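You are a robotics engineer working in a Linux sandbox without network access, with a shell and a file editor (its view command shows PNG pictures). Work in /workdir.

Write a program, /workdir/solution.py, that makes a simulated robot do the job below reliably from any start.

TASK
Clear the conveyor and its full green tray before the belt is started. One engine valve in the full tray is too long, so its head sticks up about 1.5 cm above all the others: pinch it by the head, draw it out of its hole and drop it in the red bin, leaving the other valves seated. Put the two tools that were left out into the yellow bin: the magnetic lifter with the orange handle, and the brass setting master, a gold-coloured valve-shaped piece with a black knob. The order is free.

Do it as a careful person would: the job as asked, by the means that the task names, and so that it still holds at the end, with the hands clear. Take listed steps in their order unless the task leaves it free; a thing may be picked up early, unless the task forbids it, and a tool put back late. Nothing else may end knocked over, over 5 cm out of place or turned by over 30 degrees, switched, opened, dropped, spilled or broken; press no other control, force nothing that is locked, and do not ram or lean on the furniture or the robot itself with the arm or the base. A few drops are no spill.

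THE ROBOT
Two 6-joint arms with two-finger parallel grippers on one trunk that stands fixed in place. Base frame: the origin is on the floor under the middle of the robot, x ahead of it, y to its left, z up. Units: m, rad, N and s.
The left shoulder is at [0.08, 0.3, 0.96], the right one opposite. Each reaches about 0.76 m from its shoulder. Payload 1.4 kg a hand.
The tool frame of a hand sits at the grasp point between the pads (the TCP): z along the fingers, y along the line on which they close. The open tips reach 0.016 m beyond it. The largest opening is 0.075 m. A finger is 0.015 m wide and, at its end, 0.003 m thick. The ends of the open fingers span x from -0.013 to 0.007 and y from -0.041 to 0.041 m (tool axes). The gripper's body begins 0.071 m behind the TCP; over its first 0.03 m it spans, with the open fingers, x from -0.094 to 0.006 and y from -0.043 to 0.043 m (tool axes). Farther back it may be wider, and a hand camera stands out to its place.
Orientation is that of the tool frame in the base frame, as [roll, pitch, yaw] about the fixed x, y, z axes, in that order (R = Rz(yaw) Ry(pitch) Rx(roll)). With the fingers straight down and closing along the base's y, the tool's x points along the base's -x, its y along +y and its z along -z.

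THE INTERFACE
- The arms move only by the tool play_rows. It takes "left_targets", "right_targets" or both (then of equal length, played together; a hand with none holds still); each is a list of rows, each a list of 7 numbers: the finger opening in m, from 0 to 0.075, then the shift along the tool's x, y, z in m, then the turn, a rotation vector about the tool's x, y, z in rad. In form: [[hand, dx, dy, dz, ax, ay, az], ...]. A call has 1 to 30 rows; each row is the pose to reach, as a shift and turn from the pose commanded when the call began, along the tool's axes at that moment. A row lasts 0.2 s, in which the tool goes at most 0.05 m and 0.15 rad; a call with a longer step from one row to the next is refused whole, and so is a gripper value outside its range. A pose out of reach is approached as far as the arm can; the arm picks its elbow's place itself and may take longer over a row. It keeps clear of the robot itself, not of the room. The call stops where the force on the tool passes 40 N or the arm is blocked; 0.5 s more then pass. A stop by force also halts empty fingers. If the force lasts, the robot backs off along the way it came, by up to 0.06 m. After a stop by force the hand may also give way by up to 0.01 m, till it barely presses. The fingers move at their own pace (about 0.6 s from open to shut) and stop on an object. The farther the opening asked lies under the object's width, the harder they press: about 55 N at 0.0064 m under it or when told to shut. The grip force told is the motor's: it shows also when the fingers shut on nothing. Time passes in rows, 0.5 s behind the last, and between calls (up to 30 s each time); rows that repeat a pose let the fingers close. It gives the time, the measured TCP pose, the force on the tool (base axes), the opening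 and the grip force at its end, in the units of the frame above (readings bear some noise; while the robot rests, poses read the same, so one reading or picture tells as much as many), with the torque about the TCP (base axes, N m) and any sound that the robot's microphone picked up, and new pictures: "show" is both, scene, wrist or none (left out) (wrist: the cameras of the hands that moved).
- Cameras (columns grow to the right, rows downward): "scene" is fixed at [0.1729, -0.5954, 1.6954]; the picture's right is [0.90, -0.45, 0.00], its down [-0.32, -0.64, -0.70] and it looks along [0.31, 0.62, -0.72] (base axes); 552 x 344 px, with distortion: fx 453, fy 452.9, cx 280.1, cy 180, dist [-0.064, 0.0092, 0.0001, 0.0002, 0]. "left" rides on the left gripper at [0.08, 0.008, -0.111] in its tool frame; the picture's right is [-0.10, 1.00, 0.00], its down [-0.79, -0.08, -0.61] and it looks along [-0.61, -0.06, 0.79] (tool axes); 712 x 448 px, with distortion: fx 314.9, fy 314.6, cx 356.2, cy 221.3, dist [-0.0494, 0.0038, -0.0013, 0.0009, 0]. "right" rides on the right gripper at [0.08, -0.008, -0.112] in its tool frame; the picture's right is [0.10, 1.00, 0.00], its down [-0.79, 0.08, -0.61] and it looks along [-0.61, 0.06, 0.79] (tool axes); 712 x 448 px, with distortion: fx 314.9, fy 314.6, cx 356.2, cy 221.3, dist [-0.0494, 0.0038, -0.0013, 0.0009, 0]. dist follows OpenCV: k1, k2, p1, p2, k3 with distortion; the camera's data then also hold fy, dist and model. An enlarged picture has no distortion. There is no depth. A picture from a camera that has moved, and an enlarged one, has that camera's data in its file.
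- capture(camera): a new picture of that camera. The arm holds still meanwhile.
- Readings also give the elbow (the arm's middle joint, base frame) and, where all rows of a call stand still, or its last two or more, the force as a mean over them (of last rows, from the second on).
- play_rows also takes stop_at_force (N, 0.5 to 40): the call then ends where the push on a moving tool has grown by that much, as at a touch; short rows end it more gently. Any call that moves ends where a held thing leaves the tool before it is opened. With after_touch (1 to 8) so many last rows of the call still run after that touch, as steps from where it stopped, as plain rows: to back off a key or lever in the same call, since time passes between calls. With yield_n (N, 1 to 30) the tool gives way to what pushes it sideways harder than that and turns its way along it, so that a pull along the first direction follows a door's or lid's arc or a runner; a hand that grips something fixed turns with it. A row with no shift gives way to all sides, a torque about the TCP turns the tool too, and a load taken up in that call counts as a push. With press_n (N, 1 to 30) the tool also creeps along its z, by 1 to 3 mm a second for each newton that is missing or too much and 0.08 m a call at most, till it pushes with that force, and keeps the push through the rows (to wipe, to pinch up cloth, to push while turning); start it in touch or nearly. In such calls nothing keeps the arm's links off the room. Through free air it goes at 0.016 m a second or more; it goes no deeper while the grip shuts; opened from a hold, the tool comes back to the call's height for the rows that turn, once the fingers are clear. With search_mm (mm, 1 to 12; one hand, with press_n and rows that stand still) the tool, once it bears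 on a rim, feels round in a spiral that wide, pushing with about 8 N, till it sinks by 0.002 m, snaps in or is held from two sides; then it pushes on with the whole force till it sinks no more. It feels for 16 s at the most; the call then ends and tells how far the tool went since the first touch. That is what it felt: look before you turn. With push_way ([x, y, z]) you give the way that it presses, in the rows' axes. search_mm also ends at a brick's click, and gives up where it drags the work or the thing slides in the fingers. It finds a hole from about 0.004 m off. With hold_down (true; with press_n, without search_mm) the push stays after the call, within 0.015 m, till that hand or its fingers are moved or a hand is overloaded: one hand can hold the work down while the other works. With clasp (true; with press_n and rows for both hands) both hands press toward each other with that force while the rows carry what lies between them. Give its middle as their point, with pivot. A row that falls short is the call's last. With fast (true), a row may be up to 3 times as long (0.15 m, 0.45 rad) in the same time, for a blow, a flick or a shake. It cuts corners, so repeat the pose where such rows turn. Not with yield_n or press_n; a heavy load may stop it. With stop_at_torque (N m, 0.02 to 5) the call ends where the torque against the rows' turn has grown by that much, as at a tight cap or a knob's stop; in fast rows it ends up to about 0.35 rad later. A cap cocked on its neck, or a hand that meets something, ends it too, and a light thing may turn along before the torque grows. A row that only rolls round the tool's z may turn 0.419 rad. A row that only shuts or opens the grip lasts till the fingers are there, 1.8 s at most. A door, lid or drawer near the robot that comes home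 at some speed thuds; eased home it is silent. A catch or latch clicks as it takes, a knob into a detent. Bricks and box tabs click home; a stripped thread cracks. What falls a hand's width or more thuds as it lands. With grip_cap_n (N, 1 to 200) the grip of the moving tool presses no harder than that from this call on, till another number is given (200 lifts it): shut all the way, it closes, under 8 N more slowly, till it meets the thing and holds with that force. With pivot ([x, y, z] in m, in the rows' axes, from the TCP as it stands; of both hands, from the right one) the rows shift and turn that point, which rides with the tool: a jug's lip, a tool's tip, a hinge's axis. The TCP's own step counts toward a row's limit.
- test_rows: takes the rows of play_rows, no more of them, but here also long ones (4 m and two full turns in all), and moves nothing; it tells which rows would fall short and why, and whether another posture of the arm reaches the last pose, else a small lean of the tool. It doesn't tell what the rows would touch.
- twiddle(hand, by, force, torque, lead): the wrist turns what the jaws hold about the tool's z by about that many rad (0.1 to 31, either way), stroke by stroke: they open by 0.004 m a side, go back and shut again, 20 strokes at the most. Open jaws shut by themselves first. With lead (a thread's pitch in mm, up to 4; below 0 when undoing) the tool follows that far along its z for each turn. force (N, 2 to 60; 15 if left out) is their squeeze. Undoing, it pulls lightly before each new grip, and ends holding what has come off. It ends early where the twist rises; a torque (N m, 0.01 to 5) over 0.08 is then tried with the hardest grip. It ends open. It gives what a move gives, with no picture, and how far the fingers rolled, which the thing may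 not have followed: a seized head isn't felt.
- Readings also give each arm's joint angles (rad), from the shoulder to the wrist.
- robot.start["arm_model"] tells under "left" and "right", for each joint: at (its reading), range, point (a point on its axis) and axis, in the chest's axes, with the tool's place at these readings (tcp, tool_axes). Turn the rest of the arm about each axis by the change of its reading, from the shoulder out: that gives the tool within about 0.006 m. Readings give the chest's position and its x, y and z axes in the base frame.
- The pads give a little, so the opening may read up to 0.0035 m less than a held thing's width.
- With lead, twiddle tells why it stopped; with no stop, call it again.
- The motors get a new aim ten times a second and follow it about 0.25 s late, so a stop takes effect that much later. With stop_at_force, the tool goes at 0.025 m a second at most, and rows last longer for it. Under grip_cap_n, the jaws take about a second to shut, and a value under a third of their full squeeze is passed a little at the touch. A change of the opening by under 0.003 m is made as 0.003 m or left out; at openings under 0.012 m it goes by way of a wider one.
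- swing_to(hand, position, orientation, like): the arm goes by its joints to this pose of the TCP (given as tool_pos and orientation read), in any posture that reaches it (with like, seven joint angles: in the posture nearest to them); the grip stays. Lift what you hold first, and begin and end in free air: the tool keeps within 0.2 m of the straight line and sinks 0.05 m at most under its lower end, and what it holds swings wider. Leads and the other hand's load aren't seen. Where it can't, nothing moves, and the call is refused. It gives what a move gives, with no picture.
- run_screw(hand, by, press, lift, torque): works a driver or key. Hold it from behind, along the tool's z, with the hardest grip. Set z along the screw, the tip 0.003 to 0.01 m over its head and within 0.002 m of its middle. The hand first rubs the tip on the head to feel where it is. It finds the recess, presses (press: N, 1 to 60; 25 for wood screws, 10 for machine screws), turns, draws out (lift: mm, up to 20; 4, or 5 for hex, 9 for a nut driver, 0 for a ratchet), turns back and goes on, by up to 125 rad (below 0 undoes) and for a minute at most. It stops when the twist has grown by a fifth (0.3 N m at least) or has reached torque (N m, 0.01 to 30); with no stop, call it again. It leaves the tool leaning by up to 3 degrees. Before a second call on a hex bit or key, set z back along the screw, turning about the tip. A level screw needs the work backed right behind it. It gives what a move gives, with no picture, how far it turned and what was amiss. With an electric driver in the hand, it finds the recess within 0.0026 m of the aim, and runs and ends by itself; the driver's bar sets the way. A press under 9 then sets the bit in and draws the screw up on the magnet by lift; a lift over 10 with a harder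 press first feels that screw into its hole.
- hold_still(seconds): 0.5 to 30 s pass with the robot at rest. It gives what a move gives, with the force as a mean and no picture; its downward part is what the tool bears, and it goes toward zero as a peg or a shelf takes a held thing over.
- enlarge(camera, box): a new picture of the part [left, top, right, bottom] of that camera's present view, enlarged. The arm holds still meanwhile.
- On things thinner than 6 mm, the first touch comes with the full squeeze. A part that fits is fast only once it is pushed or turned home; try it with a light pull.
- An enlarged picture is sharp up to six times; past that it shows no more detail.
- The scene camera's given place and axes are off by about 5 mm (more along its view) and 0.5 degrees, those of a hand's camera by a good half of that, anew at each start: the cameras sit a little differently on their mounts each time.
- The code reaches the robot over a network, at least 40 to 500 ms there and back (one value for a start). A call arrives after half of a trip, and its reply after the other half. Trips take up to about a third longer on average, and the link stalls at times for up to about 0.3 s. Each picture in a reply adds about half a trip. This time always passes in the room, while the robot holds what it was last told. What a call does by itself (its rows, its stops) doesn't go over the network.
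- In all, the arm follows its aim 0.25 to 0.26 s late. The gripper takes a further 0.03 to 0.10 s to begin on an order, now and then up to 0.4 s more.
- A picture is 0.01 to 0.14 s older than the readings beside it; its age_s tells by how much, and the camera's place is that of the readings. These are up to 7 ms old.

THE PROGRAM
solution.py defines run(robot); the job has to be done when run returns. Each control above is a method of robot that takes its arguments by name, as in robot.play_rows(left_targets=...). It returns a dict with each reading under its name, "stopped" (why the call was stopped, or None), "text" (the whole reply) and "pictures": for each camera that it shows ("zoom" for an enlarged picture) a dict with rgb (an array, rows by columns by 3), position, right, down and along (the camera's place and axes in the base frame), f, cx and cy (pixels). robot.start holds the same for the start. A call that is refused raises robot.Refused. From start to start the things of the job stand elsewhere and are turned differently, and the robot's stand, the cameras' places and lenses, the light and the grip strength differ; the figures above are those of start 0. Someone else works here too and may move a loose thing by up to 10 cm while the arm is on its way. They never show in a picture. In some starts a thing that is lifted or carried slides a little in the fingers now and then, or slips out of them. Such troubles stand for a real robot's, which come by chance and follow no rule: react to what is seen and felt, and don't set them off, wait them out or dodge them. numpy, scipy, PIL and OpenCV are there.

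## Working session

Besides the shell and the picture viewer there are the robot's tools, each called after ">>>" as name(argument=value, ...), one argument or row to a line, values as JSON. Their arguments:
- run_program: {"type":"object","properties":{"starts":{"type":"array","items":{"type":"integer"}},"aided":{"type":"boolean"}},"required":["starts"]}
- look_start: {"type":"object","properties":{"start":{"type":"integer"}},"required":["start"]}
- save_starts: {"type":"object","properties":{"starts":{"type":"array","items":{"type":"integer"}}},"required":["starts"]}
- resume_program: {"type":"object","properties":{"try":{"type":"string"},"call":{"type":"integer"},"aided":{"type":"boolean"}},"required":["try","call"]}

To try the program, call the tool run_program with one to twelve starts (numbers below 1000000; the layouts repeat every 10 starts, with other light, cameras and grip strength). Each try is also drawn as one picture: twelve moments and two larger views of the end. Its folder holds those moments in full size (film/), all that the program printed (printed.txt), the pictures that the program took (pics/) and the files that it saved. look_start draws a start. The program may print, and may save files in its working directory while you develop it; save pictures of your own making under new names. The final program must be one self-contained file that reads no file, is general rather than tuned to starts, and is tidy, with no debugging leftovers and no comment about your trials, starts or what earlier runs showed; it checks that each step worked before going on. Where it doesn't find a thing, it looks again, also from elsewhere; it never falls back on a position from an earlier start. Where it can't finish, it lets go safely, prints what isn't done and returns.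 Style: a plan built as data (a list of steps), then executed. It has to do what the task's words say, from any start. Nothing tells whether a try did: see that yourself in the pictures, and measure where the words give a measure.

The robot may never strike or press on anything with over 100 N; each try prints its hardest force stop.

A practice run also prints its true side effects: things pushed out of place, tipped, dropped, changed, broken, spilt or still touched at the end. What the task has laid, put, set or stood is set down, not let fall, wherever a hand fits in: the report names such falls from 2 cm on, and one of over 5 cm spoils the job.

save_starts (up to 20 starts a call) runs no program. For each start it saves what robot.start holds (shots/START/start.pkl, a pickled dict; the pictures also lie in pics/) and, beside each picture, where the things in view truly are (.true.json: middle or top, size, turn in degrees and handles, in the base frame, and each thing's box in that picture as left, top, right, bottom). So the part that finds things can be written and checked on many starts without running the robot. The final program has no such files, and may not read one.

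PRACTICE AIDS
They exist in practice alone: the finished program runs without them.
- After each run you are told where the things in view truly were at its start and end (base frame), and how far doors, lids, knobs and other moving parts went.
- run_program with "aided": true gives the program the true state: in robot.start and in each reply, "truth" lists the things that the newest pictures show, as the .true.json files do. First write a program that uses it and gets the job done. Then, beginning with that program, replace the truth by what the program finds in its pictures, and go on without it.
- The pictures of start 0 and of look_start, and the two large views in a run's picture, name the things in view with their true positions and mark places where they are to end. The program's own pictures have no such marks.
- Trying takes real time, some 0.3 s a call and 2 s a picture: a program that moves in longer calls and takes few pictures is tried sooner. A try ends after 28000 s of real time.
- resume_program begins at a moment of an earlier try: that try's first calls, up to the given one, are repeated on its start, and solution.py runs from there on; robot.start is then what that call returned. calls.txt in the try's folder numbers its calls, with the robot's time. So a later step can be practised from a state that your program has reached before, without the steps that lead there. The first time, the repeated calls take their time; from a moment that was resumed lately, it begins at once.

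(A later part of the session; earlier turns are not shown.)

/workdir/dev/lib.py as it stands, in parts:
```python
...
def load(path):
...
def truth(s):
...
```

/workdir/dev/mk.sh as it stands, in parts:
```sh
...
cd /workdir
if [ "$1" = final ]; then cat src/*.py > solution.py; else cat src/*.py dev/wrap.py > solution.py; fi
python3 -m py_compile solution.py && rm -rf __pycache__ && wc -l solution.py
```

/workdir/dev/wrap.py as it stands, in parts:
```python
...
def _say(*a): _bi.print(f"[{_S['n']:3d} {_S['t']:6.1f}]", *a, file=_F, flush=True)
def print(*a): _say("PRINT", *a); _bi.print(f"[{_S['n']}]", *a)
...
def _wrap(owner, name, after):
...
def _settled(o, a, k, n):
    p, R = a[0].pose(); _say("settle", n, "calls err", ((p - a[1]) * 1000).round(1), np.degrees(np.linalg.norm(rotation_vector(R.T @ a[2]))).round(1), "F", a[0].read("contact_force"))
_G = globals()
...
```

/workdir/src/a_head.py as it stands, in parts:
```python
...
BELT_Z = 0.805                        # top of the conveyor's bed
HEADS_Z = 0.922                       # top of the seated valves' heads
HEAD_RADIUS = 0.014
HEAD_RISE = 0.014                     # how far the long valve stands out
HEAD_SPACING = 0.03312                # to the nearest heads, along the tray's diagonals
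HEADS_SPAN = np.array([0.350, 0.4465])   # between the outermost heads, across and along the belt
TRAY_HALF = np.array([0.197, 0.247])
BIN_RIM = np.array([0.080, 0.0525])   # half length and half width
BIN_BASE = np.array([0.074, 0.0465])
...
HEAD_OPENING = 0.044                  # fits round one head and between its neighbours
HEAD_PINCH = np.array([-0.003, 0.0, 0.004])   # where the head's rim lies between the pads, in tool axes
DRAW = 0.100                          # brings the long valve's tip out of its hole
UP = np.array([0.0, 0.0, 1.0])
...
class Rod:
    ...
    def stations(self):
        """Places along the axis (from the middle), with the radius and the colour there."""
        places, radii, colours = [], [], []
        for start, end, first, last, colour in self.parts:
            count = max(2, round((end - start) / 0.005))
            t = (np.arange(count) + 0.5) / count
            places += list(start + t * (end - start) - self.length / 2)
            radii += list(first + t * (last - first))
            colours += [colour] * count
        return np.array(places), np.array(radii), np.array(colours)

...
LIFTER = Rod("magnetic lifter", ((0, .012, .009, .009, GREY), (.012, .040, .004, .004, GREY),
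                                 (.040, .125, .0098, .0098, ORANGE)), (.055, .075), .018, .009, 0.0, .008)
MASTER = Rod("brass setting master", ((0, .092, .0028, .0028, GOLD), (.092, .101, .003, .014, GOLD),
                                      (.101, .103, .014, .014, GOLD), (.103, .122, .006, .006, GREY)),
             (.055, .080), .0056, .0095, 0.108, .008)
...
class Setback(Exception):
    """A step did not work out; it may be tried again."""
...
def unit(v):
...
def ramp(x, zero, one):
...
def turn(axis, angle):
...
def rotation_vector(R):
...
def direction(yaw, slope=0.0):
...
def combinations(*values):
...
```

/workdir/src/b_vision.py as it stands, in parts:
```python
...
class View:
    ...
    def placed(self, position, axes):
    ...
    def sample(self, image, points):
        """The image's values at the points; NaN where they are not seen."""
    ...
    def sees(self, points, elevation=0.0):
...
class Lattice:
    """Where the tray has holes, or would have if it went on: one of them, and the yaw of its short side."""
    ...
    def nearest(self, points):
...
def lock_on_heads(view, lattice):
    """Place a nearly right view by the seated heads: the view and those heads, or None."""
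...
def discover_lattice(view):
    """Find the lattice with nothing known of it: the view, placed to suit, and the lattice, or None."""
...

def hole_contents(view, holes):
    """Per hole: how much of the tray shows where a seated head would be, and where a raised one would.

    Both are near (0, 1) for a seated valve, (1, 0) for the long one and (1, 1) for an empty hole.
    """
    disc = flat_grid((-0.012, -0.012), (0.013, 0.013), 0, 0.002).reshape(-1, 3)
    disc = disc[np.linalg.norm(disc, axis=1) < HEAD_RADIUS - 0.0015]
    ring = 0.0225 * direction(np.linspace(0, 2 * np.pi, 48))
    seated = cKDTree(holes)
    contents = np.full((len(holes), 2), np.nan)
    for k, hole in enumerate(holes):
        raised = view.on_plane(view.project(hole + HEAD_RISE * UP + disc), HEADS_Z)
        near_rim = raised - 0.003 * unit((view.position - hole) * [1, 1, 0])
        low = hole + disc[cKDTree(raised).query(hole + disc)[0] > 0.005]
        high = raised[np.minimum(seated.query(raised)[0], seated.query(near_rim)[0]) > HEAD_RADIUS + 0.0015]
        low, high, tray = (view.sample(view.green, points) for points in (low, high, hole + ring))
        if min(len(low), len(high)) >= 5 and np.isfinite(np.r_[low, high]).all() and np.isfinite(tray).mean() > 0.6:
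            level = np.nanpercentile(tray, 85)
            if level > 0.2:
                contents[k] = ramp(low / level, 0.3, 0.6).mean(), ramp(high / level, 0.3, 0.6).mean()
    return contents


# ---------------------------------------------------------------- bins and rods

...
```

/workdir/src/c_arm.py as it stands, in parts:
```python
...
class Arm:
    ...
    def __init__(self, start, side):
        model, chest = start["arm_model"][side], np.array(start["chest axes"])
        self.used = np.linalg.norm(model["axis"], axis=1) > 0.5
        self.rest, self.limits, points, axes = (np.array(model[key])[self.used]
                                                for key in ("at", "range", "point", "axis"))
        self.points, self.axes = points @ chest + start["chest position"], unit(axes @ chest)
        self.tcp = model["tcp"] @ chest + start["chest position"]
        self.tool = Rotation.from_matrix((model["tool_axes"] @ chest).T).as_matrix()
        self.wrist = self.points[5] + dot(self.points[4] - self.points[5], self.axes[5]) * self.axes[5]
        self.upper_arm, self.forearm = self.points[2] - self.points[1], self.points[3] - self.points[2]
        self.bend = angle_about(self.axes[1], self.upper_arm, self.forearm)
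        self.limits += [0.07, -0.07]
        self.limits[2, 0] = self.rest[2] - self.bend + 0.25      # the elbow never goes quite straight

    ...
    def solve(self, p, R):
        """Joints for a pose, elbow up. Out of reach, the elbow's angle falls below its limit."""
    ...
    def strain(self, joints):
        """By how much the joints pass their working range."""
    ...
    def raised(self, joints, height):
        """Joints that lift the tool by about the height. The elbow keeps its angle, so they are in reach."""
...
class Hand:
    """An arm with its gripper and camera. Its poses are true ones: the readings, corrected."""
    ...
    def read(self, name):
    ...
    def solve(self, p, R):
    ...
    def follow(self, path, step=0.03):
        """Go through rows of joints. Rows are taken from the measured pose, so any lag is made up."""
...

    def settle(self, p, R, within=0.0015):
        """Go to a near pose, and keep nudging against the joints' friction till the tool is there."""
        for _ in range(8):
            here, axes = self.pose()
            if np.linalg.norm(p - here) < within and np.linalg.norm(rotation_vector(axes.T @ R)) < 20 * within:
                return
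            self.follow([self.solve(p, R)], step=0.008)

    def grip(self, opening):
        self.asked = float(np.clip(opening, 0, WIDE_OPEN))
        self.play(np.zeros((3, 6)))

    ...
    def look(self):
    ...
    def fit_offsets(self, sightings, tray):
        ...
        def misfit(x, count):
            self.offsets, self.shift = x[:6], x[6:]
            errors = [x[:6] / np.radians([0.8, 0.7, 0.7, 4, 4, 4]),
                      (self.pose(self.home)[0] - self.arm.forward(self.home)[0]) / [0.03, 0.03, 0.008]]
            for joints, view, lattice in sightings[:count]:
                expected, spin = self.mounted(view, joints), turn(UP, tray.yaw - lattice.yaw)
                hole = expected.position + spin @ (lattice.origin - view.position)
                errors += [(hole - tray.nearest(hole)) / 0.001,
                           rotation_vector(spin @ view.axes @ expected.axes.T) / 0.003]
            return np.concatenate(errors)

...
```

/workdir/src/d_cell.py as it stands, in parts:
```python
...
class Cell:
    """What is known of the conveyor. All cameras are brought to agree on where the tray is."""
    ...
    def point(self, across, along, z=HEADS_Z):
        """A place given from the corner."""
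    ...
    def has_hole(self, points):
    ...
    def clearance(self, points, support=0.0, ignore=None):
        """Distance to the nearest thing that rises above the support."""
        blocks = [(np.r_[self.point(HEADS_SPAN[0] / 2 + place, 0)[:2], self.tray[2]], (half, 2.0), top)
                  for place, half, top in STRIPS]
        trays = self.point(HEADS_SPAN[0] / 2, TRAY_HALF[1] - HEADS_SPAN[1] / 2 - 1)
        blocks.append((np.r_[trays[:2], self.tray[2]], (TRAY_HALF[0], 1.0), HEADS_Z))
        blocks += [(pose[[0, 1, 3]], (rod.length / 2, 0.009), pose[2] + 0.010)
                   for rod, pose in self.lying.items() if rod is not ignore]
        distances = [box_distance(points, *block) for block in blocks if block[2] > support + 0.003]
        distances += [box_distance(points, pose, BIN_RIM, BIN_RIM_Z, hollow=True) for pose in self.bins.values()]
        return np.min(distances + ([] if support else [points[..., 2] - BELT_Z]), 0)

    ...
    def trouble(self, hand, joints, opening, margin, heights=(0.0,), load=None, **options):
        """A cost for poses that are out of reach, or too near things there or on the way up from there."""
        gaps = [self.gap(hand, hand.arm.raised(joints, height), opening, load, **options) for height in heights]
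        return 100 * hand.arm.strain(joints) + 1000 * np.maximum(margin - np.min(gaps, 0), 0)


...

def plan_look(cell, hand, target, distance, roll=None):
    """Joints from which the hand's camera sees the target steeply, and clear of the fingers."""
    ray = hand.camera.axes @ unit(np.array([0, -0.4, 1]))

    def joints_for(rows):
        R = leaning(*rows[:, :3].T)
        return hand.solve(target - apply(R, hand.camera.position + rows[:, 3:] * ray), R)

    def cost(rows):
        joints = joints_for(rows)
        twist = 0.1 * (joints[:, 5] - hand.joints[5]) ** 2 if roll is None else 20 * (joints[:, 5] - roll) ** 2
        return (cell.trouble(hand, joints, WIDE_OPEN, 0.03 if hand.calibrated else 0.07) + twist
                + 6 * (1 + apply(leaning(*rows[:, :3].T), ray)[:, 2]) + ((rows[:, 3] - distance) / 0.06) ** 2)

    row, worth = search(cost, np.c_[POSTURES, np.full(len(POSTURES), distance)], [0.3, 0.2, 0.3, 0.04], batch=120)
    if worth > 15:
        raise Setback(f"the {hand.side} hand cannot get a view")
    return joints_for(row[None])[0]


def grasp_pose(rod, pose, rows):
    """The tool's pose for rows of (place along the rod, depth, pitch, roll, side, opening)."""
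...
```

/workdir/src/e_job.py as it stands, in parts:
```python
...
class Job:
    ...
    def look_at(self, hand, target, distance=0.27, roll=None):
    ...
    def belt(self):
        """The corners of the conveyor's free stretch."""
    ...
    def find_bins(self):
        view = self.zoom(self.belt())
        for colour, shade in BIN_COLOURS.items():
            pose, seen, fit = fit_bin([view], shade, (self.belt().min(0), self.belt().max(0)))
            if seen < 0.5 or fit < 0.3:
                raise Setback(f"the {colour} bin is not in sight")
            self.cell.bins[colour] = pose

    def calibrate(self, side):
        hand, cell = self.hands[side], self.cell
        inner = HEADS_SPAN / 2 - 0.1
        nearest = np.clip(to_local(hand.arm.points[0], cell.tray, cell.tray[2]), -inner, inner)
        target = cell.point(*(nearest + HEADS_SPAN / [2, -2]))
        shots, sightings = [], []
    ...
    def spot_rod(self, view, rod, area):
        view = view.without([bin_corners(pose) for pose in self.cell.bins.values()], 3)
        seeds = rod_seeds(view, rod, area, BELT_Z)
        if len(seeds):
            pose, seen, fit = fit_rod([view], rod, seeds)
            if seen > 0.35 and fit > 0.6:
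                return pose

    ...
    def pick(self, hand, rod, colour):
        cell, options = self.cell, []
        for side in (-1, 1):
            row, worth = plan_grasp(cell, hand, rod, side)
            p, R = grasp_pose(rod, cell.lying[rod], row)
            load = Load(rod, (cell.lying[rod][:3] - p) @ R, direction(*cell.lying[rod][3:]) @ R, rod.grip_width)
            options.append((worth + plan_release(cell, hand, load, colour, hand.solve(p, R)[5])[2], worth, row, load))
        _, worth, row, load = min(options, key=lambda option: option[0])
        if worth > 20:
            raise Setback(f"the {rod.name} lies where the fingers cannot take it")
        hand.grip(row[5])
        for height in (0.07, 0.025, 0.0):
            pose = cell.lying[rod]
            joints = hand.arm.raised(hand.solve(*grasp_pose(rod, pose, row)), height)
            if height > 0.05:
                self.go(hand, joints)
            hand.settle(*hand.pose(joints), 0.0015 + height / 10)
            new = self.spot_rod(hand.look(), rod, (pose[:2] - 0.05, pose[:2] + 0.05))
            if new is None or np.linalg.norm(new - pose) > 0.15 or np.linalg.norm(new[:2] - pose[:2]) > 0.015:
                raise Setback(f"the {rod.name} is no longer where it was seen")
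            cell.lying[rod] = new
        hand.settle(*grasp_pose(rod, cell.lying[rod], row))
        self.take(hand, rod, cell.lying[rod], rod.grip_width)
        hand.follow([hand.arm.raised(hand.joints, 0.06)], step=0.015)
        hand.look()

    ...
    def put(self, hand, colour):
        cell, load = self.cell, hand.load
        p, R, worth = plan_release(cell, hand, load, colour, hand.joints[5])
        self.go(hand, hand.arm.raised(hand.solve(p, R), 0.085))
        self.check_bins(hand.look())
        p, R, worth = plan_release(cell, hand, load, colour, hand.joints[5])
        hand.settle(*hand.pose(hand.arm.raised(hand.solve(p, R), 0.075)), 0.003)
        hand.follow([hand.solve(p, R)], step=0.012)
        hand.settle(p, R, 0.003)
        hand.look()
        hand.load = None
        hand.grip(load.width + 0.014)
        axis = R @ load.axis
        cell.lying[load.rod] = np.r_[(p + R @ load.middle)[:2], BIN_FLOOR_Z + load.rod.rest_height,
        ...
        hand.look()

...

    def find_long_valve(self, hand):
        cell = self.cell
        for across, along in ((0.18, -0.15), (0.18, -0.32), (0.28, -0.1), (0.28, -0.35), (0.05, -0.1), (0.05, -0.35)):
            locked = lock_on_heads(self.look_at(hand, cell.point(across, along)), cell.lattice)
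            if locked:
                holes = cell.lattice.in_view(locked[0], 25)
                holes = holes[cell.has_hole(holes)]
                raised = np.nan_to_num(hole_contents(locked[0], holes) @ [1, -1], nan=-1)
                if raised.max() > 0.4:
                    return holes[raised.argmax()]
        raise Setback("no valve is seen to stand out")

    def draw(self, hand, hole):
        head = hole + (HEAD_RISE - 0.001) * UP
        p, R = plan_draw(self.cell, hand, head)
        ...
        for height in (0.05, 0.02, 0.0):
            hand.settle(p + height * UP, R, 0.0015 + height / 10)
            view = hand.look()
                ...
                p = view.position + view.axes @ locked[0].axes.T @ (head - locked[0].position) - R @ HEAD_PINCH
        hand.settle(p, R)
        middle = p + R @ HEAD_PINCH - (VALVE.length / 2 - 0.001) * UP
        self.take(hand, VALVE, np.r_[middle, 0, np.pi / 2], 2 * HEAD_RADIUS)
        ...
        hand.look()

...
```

View /tmp/m.png

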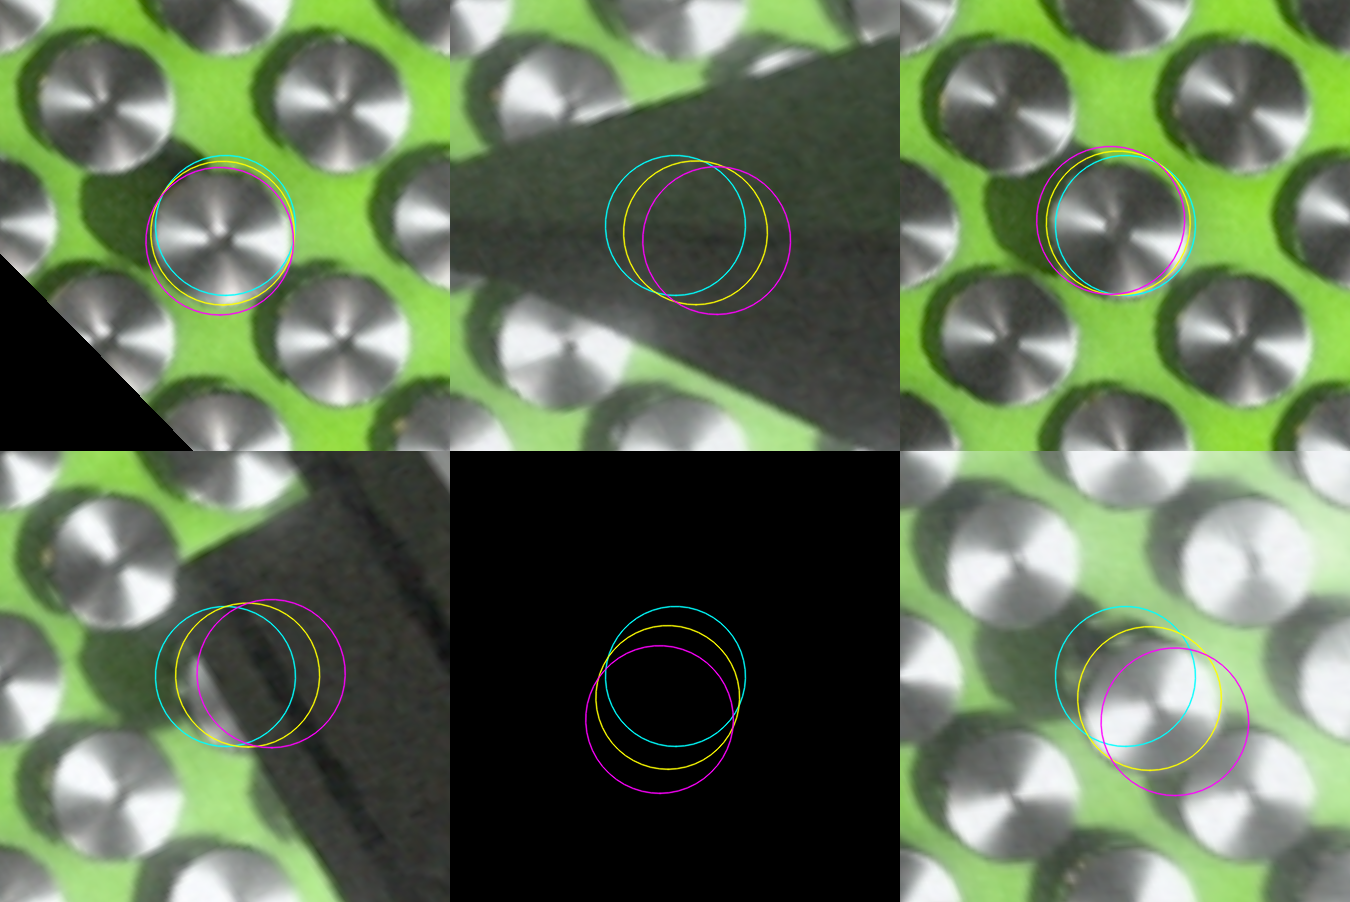

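```bash
cd /workdir; python3 - <<'E'
p='src/a_head.py'; s=open(p).read()
s=s.replace('''HEADS_Z = 0.922                       # top of the seated valves' heads
HEAD_RADIUS = 0.014
HEAD_RISE = 0.014                     # how far the long valve stands out
''','''HEADS_Z = 0.929                       # rims of the seated valves' heads
HEAD_RADIUS = 0.014
HEAD_RISES = (0.006, 0.010, 0.015)    # how far a long valve may stand out
''')
s=s.replace("BIN_RIM = np.array([0.080, 0.0525]) ","BIN_RIM = np.array([0.079, 0.0515]) ")
s=s.replace("HEAD_PINCH = np.array([-0.003, 0.0, 0.004])   # where the head's rim lies between the pads, in tool axes","HEAD_PINCH = np.array([-0.001, 0.0, 0.0105])  # where the lowest such head lies between the pads (tool axes)")
s=s.replace("DRAW = 0.100 ","DRAW = 0.105 ")
s=s.replace("count = max(2, round((end - start) / 0.005))","count = max(1, round((end - start) / 0.003))")
open(p,'w').write(s)

p='src/b_vision.py'; s=open(p).read()
a=s.index('def hole_contents'); b=s.index('# ---------------------------------------------------------------- bins and rods')
s=s[:a]+'''def standing_out(view, holes):
    """Per hole: how much better a raised head's outline fits than a seated one's; NaN where it is not seen."""
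    outward = direction(np.linspace(0, 2 * np.pi, 36, endpoint=False))
    centres = holes[:, None, None] + np.array([0, *HEAD_RISES])[:, None, None] * UP
    inside, outside = (view.sample(view.green, centres + (HEAD_RADIUS + margin) * outward)
                       for margin in (-0.0015, 0.0015))
    fit = (outside - inside).mean(-1)
    around = np.nan_to_num(fit[cKDTree(holes).query(holes, 9)[1], 0], nan=fit[np.isfinite(fit)].max(initial=0))
    return (fit[:, 1:].max(1) - fit[:, 0]) / np.maximum(np.median(around, 1), 0.1)


'''+s[b:]
open(p,'w').write(s)

p='src/c_arm.py'; s=open(p).read()
s=s.replace("self.bend + 0.25      #","self.bend + 0.45      #")
a=s.index('    def settle('); b=s.index('    def grip(')
s=s[:a]+'''    def settle(self, goal, within=0.002):
        """Go to near joints, then nudge on against their friction till the tool is there."""
        self.follow([goal], step=0.01)
        (p, R), pushed = self.pose(goal), np.zeros(3)
        for _ in range(5):
            here, axes = self.pose()
            pushed += 0.7 * (p - here)
            miss = max(np.linalg.norm(p - here), 0.1 * np.linalg.norm(rotation_vector(axes.T @ R)))
            if miss < within or np.linalg.norm(pushed) > 0.016:
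                break
            self.follow([0.3 * self.joints + 0.7 * goal])
        if np.linalg.norm(p - self.pose()[0]) > within + 0.007:
            raise Setback(f"something is in the {self.side} hand's way")

'''+s[b:]
s=s.replace("np.radians([0.8, 0.7, 0.7, 4, 4, 4])","np.radians([0.5, 0.6, 0.6, 4, 4, 4])").replace("(hole - tray.nearest(hole)) / 0.001,","(hole - tray.nearest(hole)) / 0.0015,").replace("expected.axes.T) / 0.003]","expected.axes.T) / 0.005]")
open(p,'w').write(s)

p='src/d_cell.py'; s=open(p).read()
s=s.replace('''        return 100 * hand.arm.strain(joints) + 1000 * np.maximum(margin - np.min(gaps, 0), 0)''','''        spare = np.min(gaps, 0) - margin
        return 100 * hand.arm.strain(joints) + 1000 * np.maximum(-spare, 0) + 3 * ramp(spare, 0.02, 0) ** 2''')
s=s.replace("(TRAY_HALF[0], 1.0), HEADS_Z))","(TRAY_HALF[0], 1.0), HEADS_Z + 0.002))")
s=s.replace('''def plan_look(cell, hand, target, distance, roll=None):
    """Joints from which the hand's camera sees the target steeply, and clear of the fingers."""''','''def plan_look(cell, hand, target, distance, roll=None):
    """Joints from which the hand's camera sees the target from above, and clear of the fingers."""''')
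s=s.replace("0.03 if hand.calibrated else 0.07)","0.025 if hand.calibrated else 0.06)")
open(p,'w').write(s)

p='src/e_job.py'; s=open(p).read()
s=s.replace('''            self.cell.bins[colour] = pose

''','''            self.cell.bins[colour] = pose
        for rod in (LIFTER, MASTER):
            pose = self.spot_rod(view, rod, (self.belt().min(0), self.belt().max(0)))
            if pose is not None:
                self.cell.lying[rod] = pose

''',1)
s=s.replace("if seen > 0.35 and fit > 0.6:","if seen > 0.35 and fit > 0.5:")
s=s.replace("            hand.settle(*hand.pose(joints), 0.0015 + height / 10)","            hand.settle(joints, 0.002 + height / 10)")
s=s.replace("        hand.settle(*grasp_pose(rod, cell.lying[rod], row))\n","")
s=s.replace("hand.settle(*hand.pose(hand.arm.raised(hand.solve(p, R), 0.075)), 0.003)","hand.settle(hand.arm.raised(hand.solve(p, R), 0.075), 0.004)")
s=s.replace("        hand.follow([hand.solve(p, R)], step=0.012)\n        hand.settle(p, R, 0.003)","        hand.settle(hand.solve(p, R), 0.003)")
a=s.index('    def find_long_valve'); b=s.index('    def draw(')
s=s[:a]+'''    def find_long_valve(self, hand):
        cell = self.cell
        holes = cell.lattice.nearest(np.r_[cell.tray[:2], HEADS_Z]) + combinations(*[np.arange(-12, 13)] * 2) @ cell.lattice.steps
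        holes, votes = holes[cell.has_hole(holes)], 0
        for across, along, roll in ((0.12, -0.22, 0), (0.12, -0.1, -0.9), (0.12, -0.35, 0.9), (0.25, -0.1, 0), (0.25, -0.35, 0), (0.0, -0.22, 0)):
            locked = lock_on_heads(self.look_at(hand, cell.point(across, along), 0.24, roll), cell.lattice)
            if locked:
                votes = votes + np.nan_to_num(standing_out(locked[0], holes)) * locked[0].sees(holes, 25)
                if votes.max() > 0.6:
                    return holes[votes.argmax()]
        raise Setback("no valve is seen to stand out")

'''+s[b:]
s=s.replace("head = hole + (HEAD_RISE - 0.001) * UP","head = hole + HEAD_RISES[0] * UP")
s=s.replace("hand.settle(p + height * UP, R, 0.0015 + height / 10)","hand.settle(hand.solve(p + height * UP, R), 0.0015 + height / 10)")
s=s.replace("        hand.settle(p, R)\n","        if np.linalg.norm(hand.pose()[0] - p) > 0.002:\n            hand.settle(hand.solve(p, R), 0.0015)\n")
open(p,'w').write(s)

p='dev/wrap.py'; s=open(p).read()
s=s.replace('''    p, R = a[0].pose(); _say("settle", n, "calls err", ((p - a[1]) * 1000).round(1), np.degrees(np.linalg.norm(rotation_vector(R.T @ a[2]))).round(1)''','''    p, R = a[0].pose(); P, Q = a[0].pose(a[1]); _say("settle", n, "calls err", ((p - P) * 1000).round(1), np.degrees(np.linalg.norm(rotation_vector(R.T @ Q))).round(1)''')
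import re
s=re.sub(r'_wrap\(_G, "hole_contents".*\n','''_wrap(_G, "standing_out", lambda o, a, k, n: _say("holes", *[f"{a[1][i, :2].round(3)}{o[i]:.2f}" for i in np.argsort(-np.nan_to_num(o, nan=-9))[:3]]))\n''',s)
open(p,'w').write(s)
E
cat > dev/t15.py <<'E'
from lib import *
for run,st in (('006_start8',8),('006_start2',2),('006_start3',3)):
    LOG=pickle.load(open(f'../runs/{run}/log.pkl','rb')); T=truth(st); lv=np.r_[T['long engine valve']['centre'][:2],HEADS_Z]
    class Rb: start=pickle.load(open(f'../shots/{st}/start.pkl','rb'))
    for tag,n,p,R,r in LOG[:17]:
        h=Hand(Rb(),n); h.reading=r; h.play=lambda *a,**k:0; v=h.look()
        o=discover_lattice(v); o2=o and lock_on_heads(*o)
        if not o2: print(st,tag,'no lattice'); continue
        (w,heads),lat=o2,o[1]; S=turn(UP,-lat.yaw); true=Lattice(lv,0.0)
        pos=S@(w.position-lat.origin); w=w.placed(true.nearest(v.position-pos)+pos,S@w.axes)
        cell=Cell(true,lv+[0.372-0.582,-0.124+0.288,0]); holes=lv+combinations(*[np.arange(-16,17)]*2)@true.steps; holes=holes[cell.has_hole(holes)]
        C=np.where(w.sees(holes,20),standing_out(w,holes),np.nan); k=np.argsort(-np.nan_to_num(C,nan=-9))[:3]; i0=np.linalg.norm(holes-lv,axis=1).argmin()
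        el=lambda i:np.degrees(np.arcsin(unit(w.position-holes[i])[2]))
        print(st,tag,len(holes),'n',np.isfinite(C).sum(),'med',np.nanmedian(C).round(2),'true',C[i0].round(2),f'el {el(i0):.0f} |',*[f'{(holes[i,:2]-lv[:2]).round(2)}{C[i]:.2f}@{el(i):.0f}' for i in k])
E
cd dev; python3 t15.py
```

```text
8 R0 160 n 100 med -0.71 true nan el 35 | [-0.12  0.16]0.11@33 [-0.07  0.16]0.10@32 [-0.14  0.14]-0.00@36
8 R1 160 n 83 med -0.8 true 0.4 el 41 | [0. 0.]0.40@41 [-0.12  0.16]-0.09@41 [-0.07  0.16]-0.09@38
8 R2 160 n 81 med -0.79 true 0.36 el 40 | [0. 0.]0.36@40 [-0.12  0.02]-0.29@61 [ 0.14 -0.09]-0.30@27
8 R3 160 n 83 med -0.79 true 0.37 el 41 | [0. 0.]0.37@41 [-0.12  0.16]-0.05@41 [-0.07  0.16]-0.09@38
8 R4 160 n 85 med -0.76 true 0.43 el 42 | [0. 0.]0.43@42 [-0.07  0.16]0.09@37 [-0.09  0.14]-0.20@41
8 R5 160 n 88 med -0.79 true 0.38 el 41 | [0. 0.]0.38@41 [-0.12  0.16]-0.06@42 [-0.07  0.16]-0.11@38
8 R6 160 n 74 med -0.72 true 0.5 el 47 | [0. 0.]0.50@47 [ 0.12 -0.26]-0.02@25 [-0.05 -0.28]-0.14@29
8 R7 160 n 53 med -0.43 true 0.51 el 53 | [0. 0.]0.51@53 [-0.02  0.16]0.13@39 [-0.05  0.14]-0.17@42
8 R8 160 n 94 med -0.85 true 0.5 el 39 | [0. 0.]0.50@39 [ 0.14 -0.19]-0.09@23 [ 0.14 -0.09]-0.24@25
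8 R9 160 n 74 med -0.76 true 0.35 el 40 | [0. 0.]0.35@40 [-0.07  0.16]0.08@34 [-0.09  0.14]-0.05@37
8 R10 160 n 52 med -0.86 true nan el 46 | [ 0.14 -0.28]-0.30@21 [ 0.09 -0.23]-0.40@25 [ 0.12 -0.21]-0.40@25
8 R11 160 n 39 med -0.93 true 0.07 el 34 | [0. 0.]0.07@34 [-0.05  0.09]-0.18@35 [0.   0.14]-0.36@25
8 R12 160 n 59 med -0.92 true 0.18 el 37 | [0. 0.]0.18@37 [-0.02  0.16]-0.26@29 [-0.05  0.14]-0.31@33
8 R13 160 n 68 med -0.86 true 0.28 el 42 | [0. 0.]0.28@42 [-0.07  0.12]-0.17@43 [ 0.05 -0.23]-0.29@25
8 R14 160 n 53 med -0.91 true nan el 31 | [0.14 0.  ]-0.45@21 [ 0.14 -0.19]-0.45@22 [ 0.14 -0.09]-0.47@22
8 R15 160 n 33 med -0.97 true nan el 33 | [-0.07  0.16]-0.46@43 [ 0.14 -0.05]-0.46@20 [0.14 0.  ]-0.50@21
8 R16 160 n 86 med -0.67 true nan el 30 | [-0.16  0.12]0.04@32 [-0.07  0.16]0.04@27 [-0.14  0.14]0.03@30
2 R0 160 n 100 med -0.65 true nan el 34 | [-0.07  0.16]0.03@30 [-0.09  0.14]0.03@32 [-0.12  0.12]-0.01@34
2 R1 160 n 82 med -0.74 true nan el 40 | [-0.07  0.16]-0.05@35 [-0.09  0.14]-0.12@38 [ 0.09 -0.28]-0.20@27
2 R2 160 n 83 med -0.77 true nan el 41 | [-0.09  0.14]-0.15@41 [ 0.14 -0.19]-0.15@26 [-0.12  0.02]-0.26@59
2 R3 160 n 80 med -0.74 true nan el 40 | [-0.07  0.16]-0.03@35 [-0.09  0.14]-0.13@38 [ 0.09 -0.28]-0.23@27
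2 R4 160 n 83 med -0.74 true 0.39 el 40 | [0. 0.]0.39@40 [-0.07  0.16]-0.01@33 [-0.09  0.14]-0.13@36
2 R5 160 n 81 med -0.75 true nan el 40 | [-0.07  0.16]-0.04@35 [-0.09  0.14]-0.10@38 [ 0.09 -0.28]-0.22@27
2 R6 160 n 63 med -0.7 true 0.44 el 52 | [0. 0.]0.44@52 [ 0.05 -0.28]-0.19@29 [-0.12 -0.02]-0.22@73
2 R7 160 n 59 med -0.47 true nan el 46 | [-0.02  0.12]0.04@36 [-0.02  0.16]0.01@32 [0.02 0.16]0.00@31
2 R8 160 n 91 med -0.82 true 0.32 el 40 | [0. 0.]0.32@40 [ 0.14 -0.28]-0.06@22 [ 0.14 -0.23]-0.22@23
2 R9 160 n 87 med -0.77 true 0.44 el 37 | [0. 0.]0.44@37 [-0.07  0.16]0.04@29 [-0.09  0.14]-0.11@32
2 R10 160 n 66 med -0.87 true 0.43 el 44 | [0. 0.]0.43@44 [0.   0.14]-0.26@31 [ 0.14 -0.28]-0.29@22
2 R11 160 n 29 med -0.87 true nan el 31 | [-0.05  0.05]-0.31@33 [0.   0.09]-0.37@24 [0.02 0.12]-0.43@21
2 R12 160 n 62 med -0.88 true 0.29 el 34 | [0. 0.]0.29@34 [0.   0.14]-0.13@25 [-0.07  0.07]-0.16@37
2 R13 160 n 67 med -0.84 true 0.3 el 40 | [0. 0.]0.30@40 [-0.02  0.16]0.01@29 [ 0.14 -0.28]-0.27@21
2 R14 160 n 44 med -0.9 true nan el 27 | [ 0.14 -0.28]-0.07@20 [ 0.14 -0.09]-0.50@21 [ 0.14 -0.05]-0.60@20
2 R15 160 n 47 med -0.92 true 0.28 el 34 | [0. 0.]0.28@34 [-0.12  0.16]-0.13@39 [-0.07  0.16]-0.17@34
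2 R16 160 n 94 med -0.54 true nan el 29 | [-0.07  0.16]0.04@26 [0.   0.14]0.04@24 [-0.14  0.14]0.00@29
3 R0 160 n 97 med -0.57 true nan el 33 | [-0.07  0.16]0.06@28 [-0.02  0.16]0.05@26 [-0.07  0.12]0.02@30
3 R1 160 n 73 med -0.67 true nan el 39 | [-0.07  0.16]0.03@31 [-0.02  0.16]-0.00@30 [0.05 0.14]-0.08@28
3 R2 160 n 81 med -0.75 true 0.35 el 41 | [0. 0.]0.35@41 [ 0.14 -0.23]-0.20@27 [-0.14 -0.09]-0.22@71
3 R3 160 n 70 med -0.69 true nan el 38 | [-0.02  0.16]0.01@30 [-0.05  0.14]-0.17@32 [-0.07  0.12]-0.19@35
3 R4 160 n 76 med -0.74 true nan el 38 | [-0.05  0.14]0.01@31 [-0.07  0.16]0.00@30 [-0.07  0.12]-0.01@33
3 R5 160 n 74 med -0.67 true nan el 39 | [-0.07  0.16]0.05@32 [-0.02  0.16]0.02@30 [-0.07  0.12]-0.10@35
3 R6 160 n 54 med -0.68 true nan el 54 | [-0.09 -0.05]-0.26@75 [-0.12 -0.07]-0.26@76 [-0.16 -0.07]-0.30@77
3 R7 160 n 58 med -0.51 true nan el 41 | [0.   0.09]0.01@33 [-0.02  0.07]-0.03@35 [-0.05  0.09]-0.07@34
3 R8 160 n 77 med -0.81 true 0.39 el 40 | [0. 0.]0.39@40 [ 0.14 -0.28]-0.13@24 [ 0.14 -0.23]-0.34@25
3 R9 160 n 88 med -0.76 true 0.45 el 34 | [0. 0.]0.45@34 [-0.07  0.16]-0.01@27 [-0.09  0.09]-0.24@32
3 R10 160 n 62 med -0.82 true 0.23 el 40 | [0. 0.]0.23@40 [0.05 0.14]-0.29@25 [-0.02  0.07]-0.32@35
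3 R11 no lattice
3 R12 160 n 54 med -0.83 true 0.31 el 32 | [0. 0.]0.31@32 [0.   0.09]-0.26@25 [0.05 0.14]-0.28@20
3 R13 160 n 65 med -0.8 true 0.27 el 38 | [0. 0.]0.27@38 [0.   0.14]-0.21@27 [0.05 0.14]-0.23@25
3 R14 no lattice
3 R15 no lattice
3 R16 160 n 87 med -0.56 true nan el 28 | [-0.07  0.16]0.06@24 [-0.02  0.16]0.05@23 [-0.07  0.12]0.05@26
```

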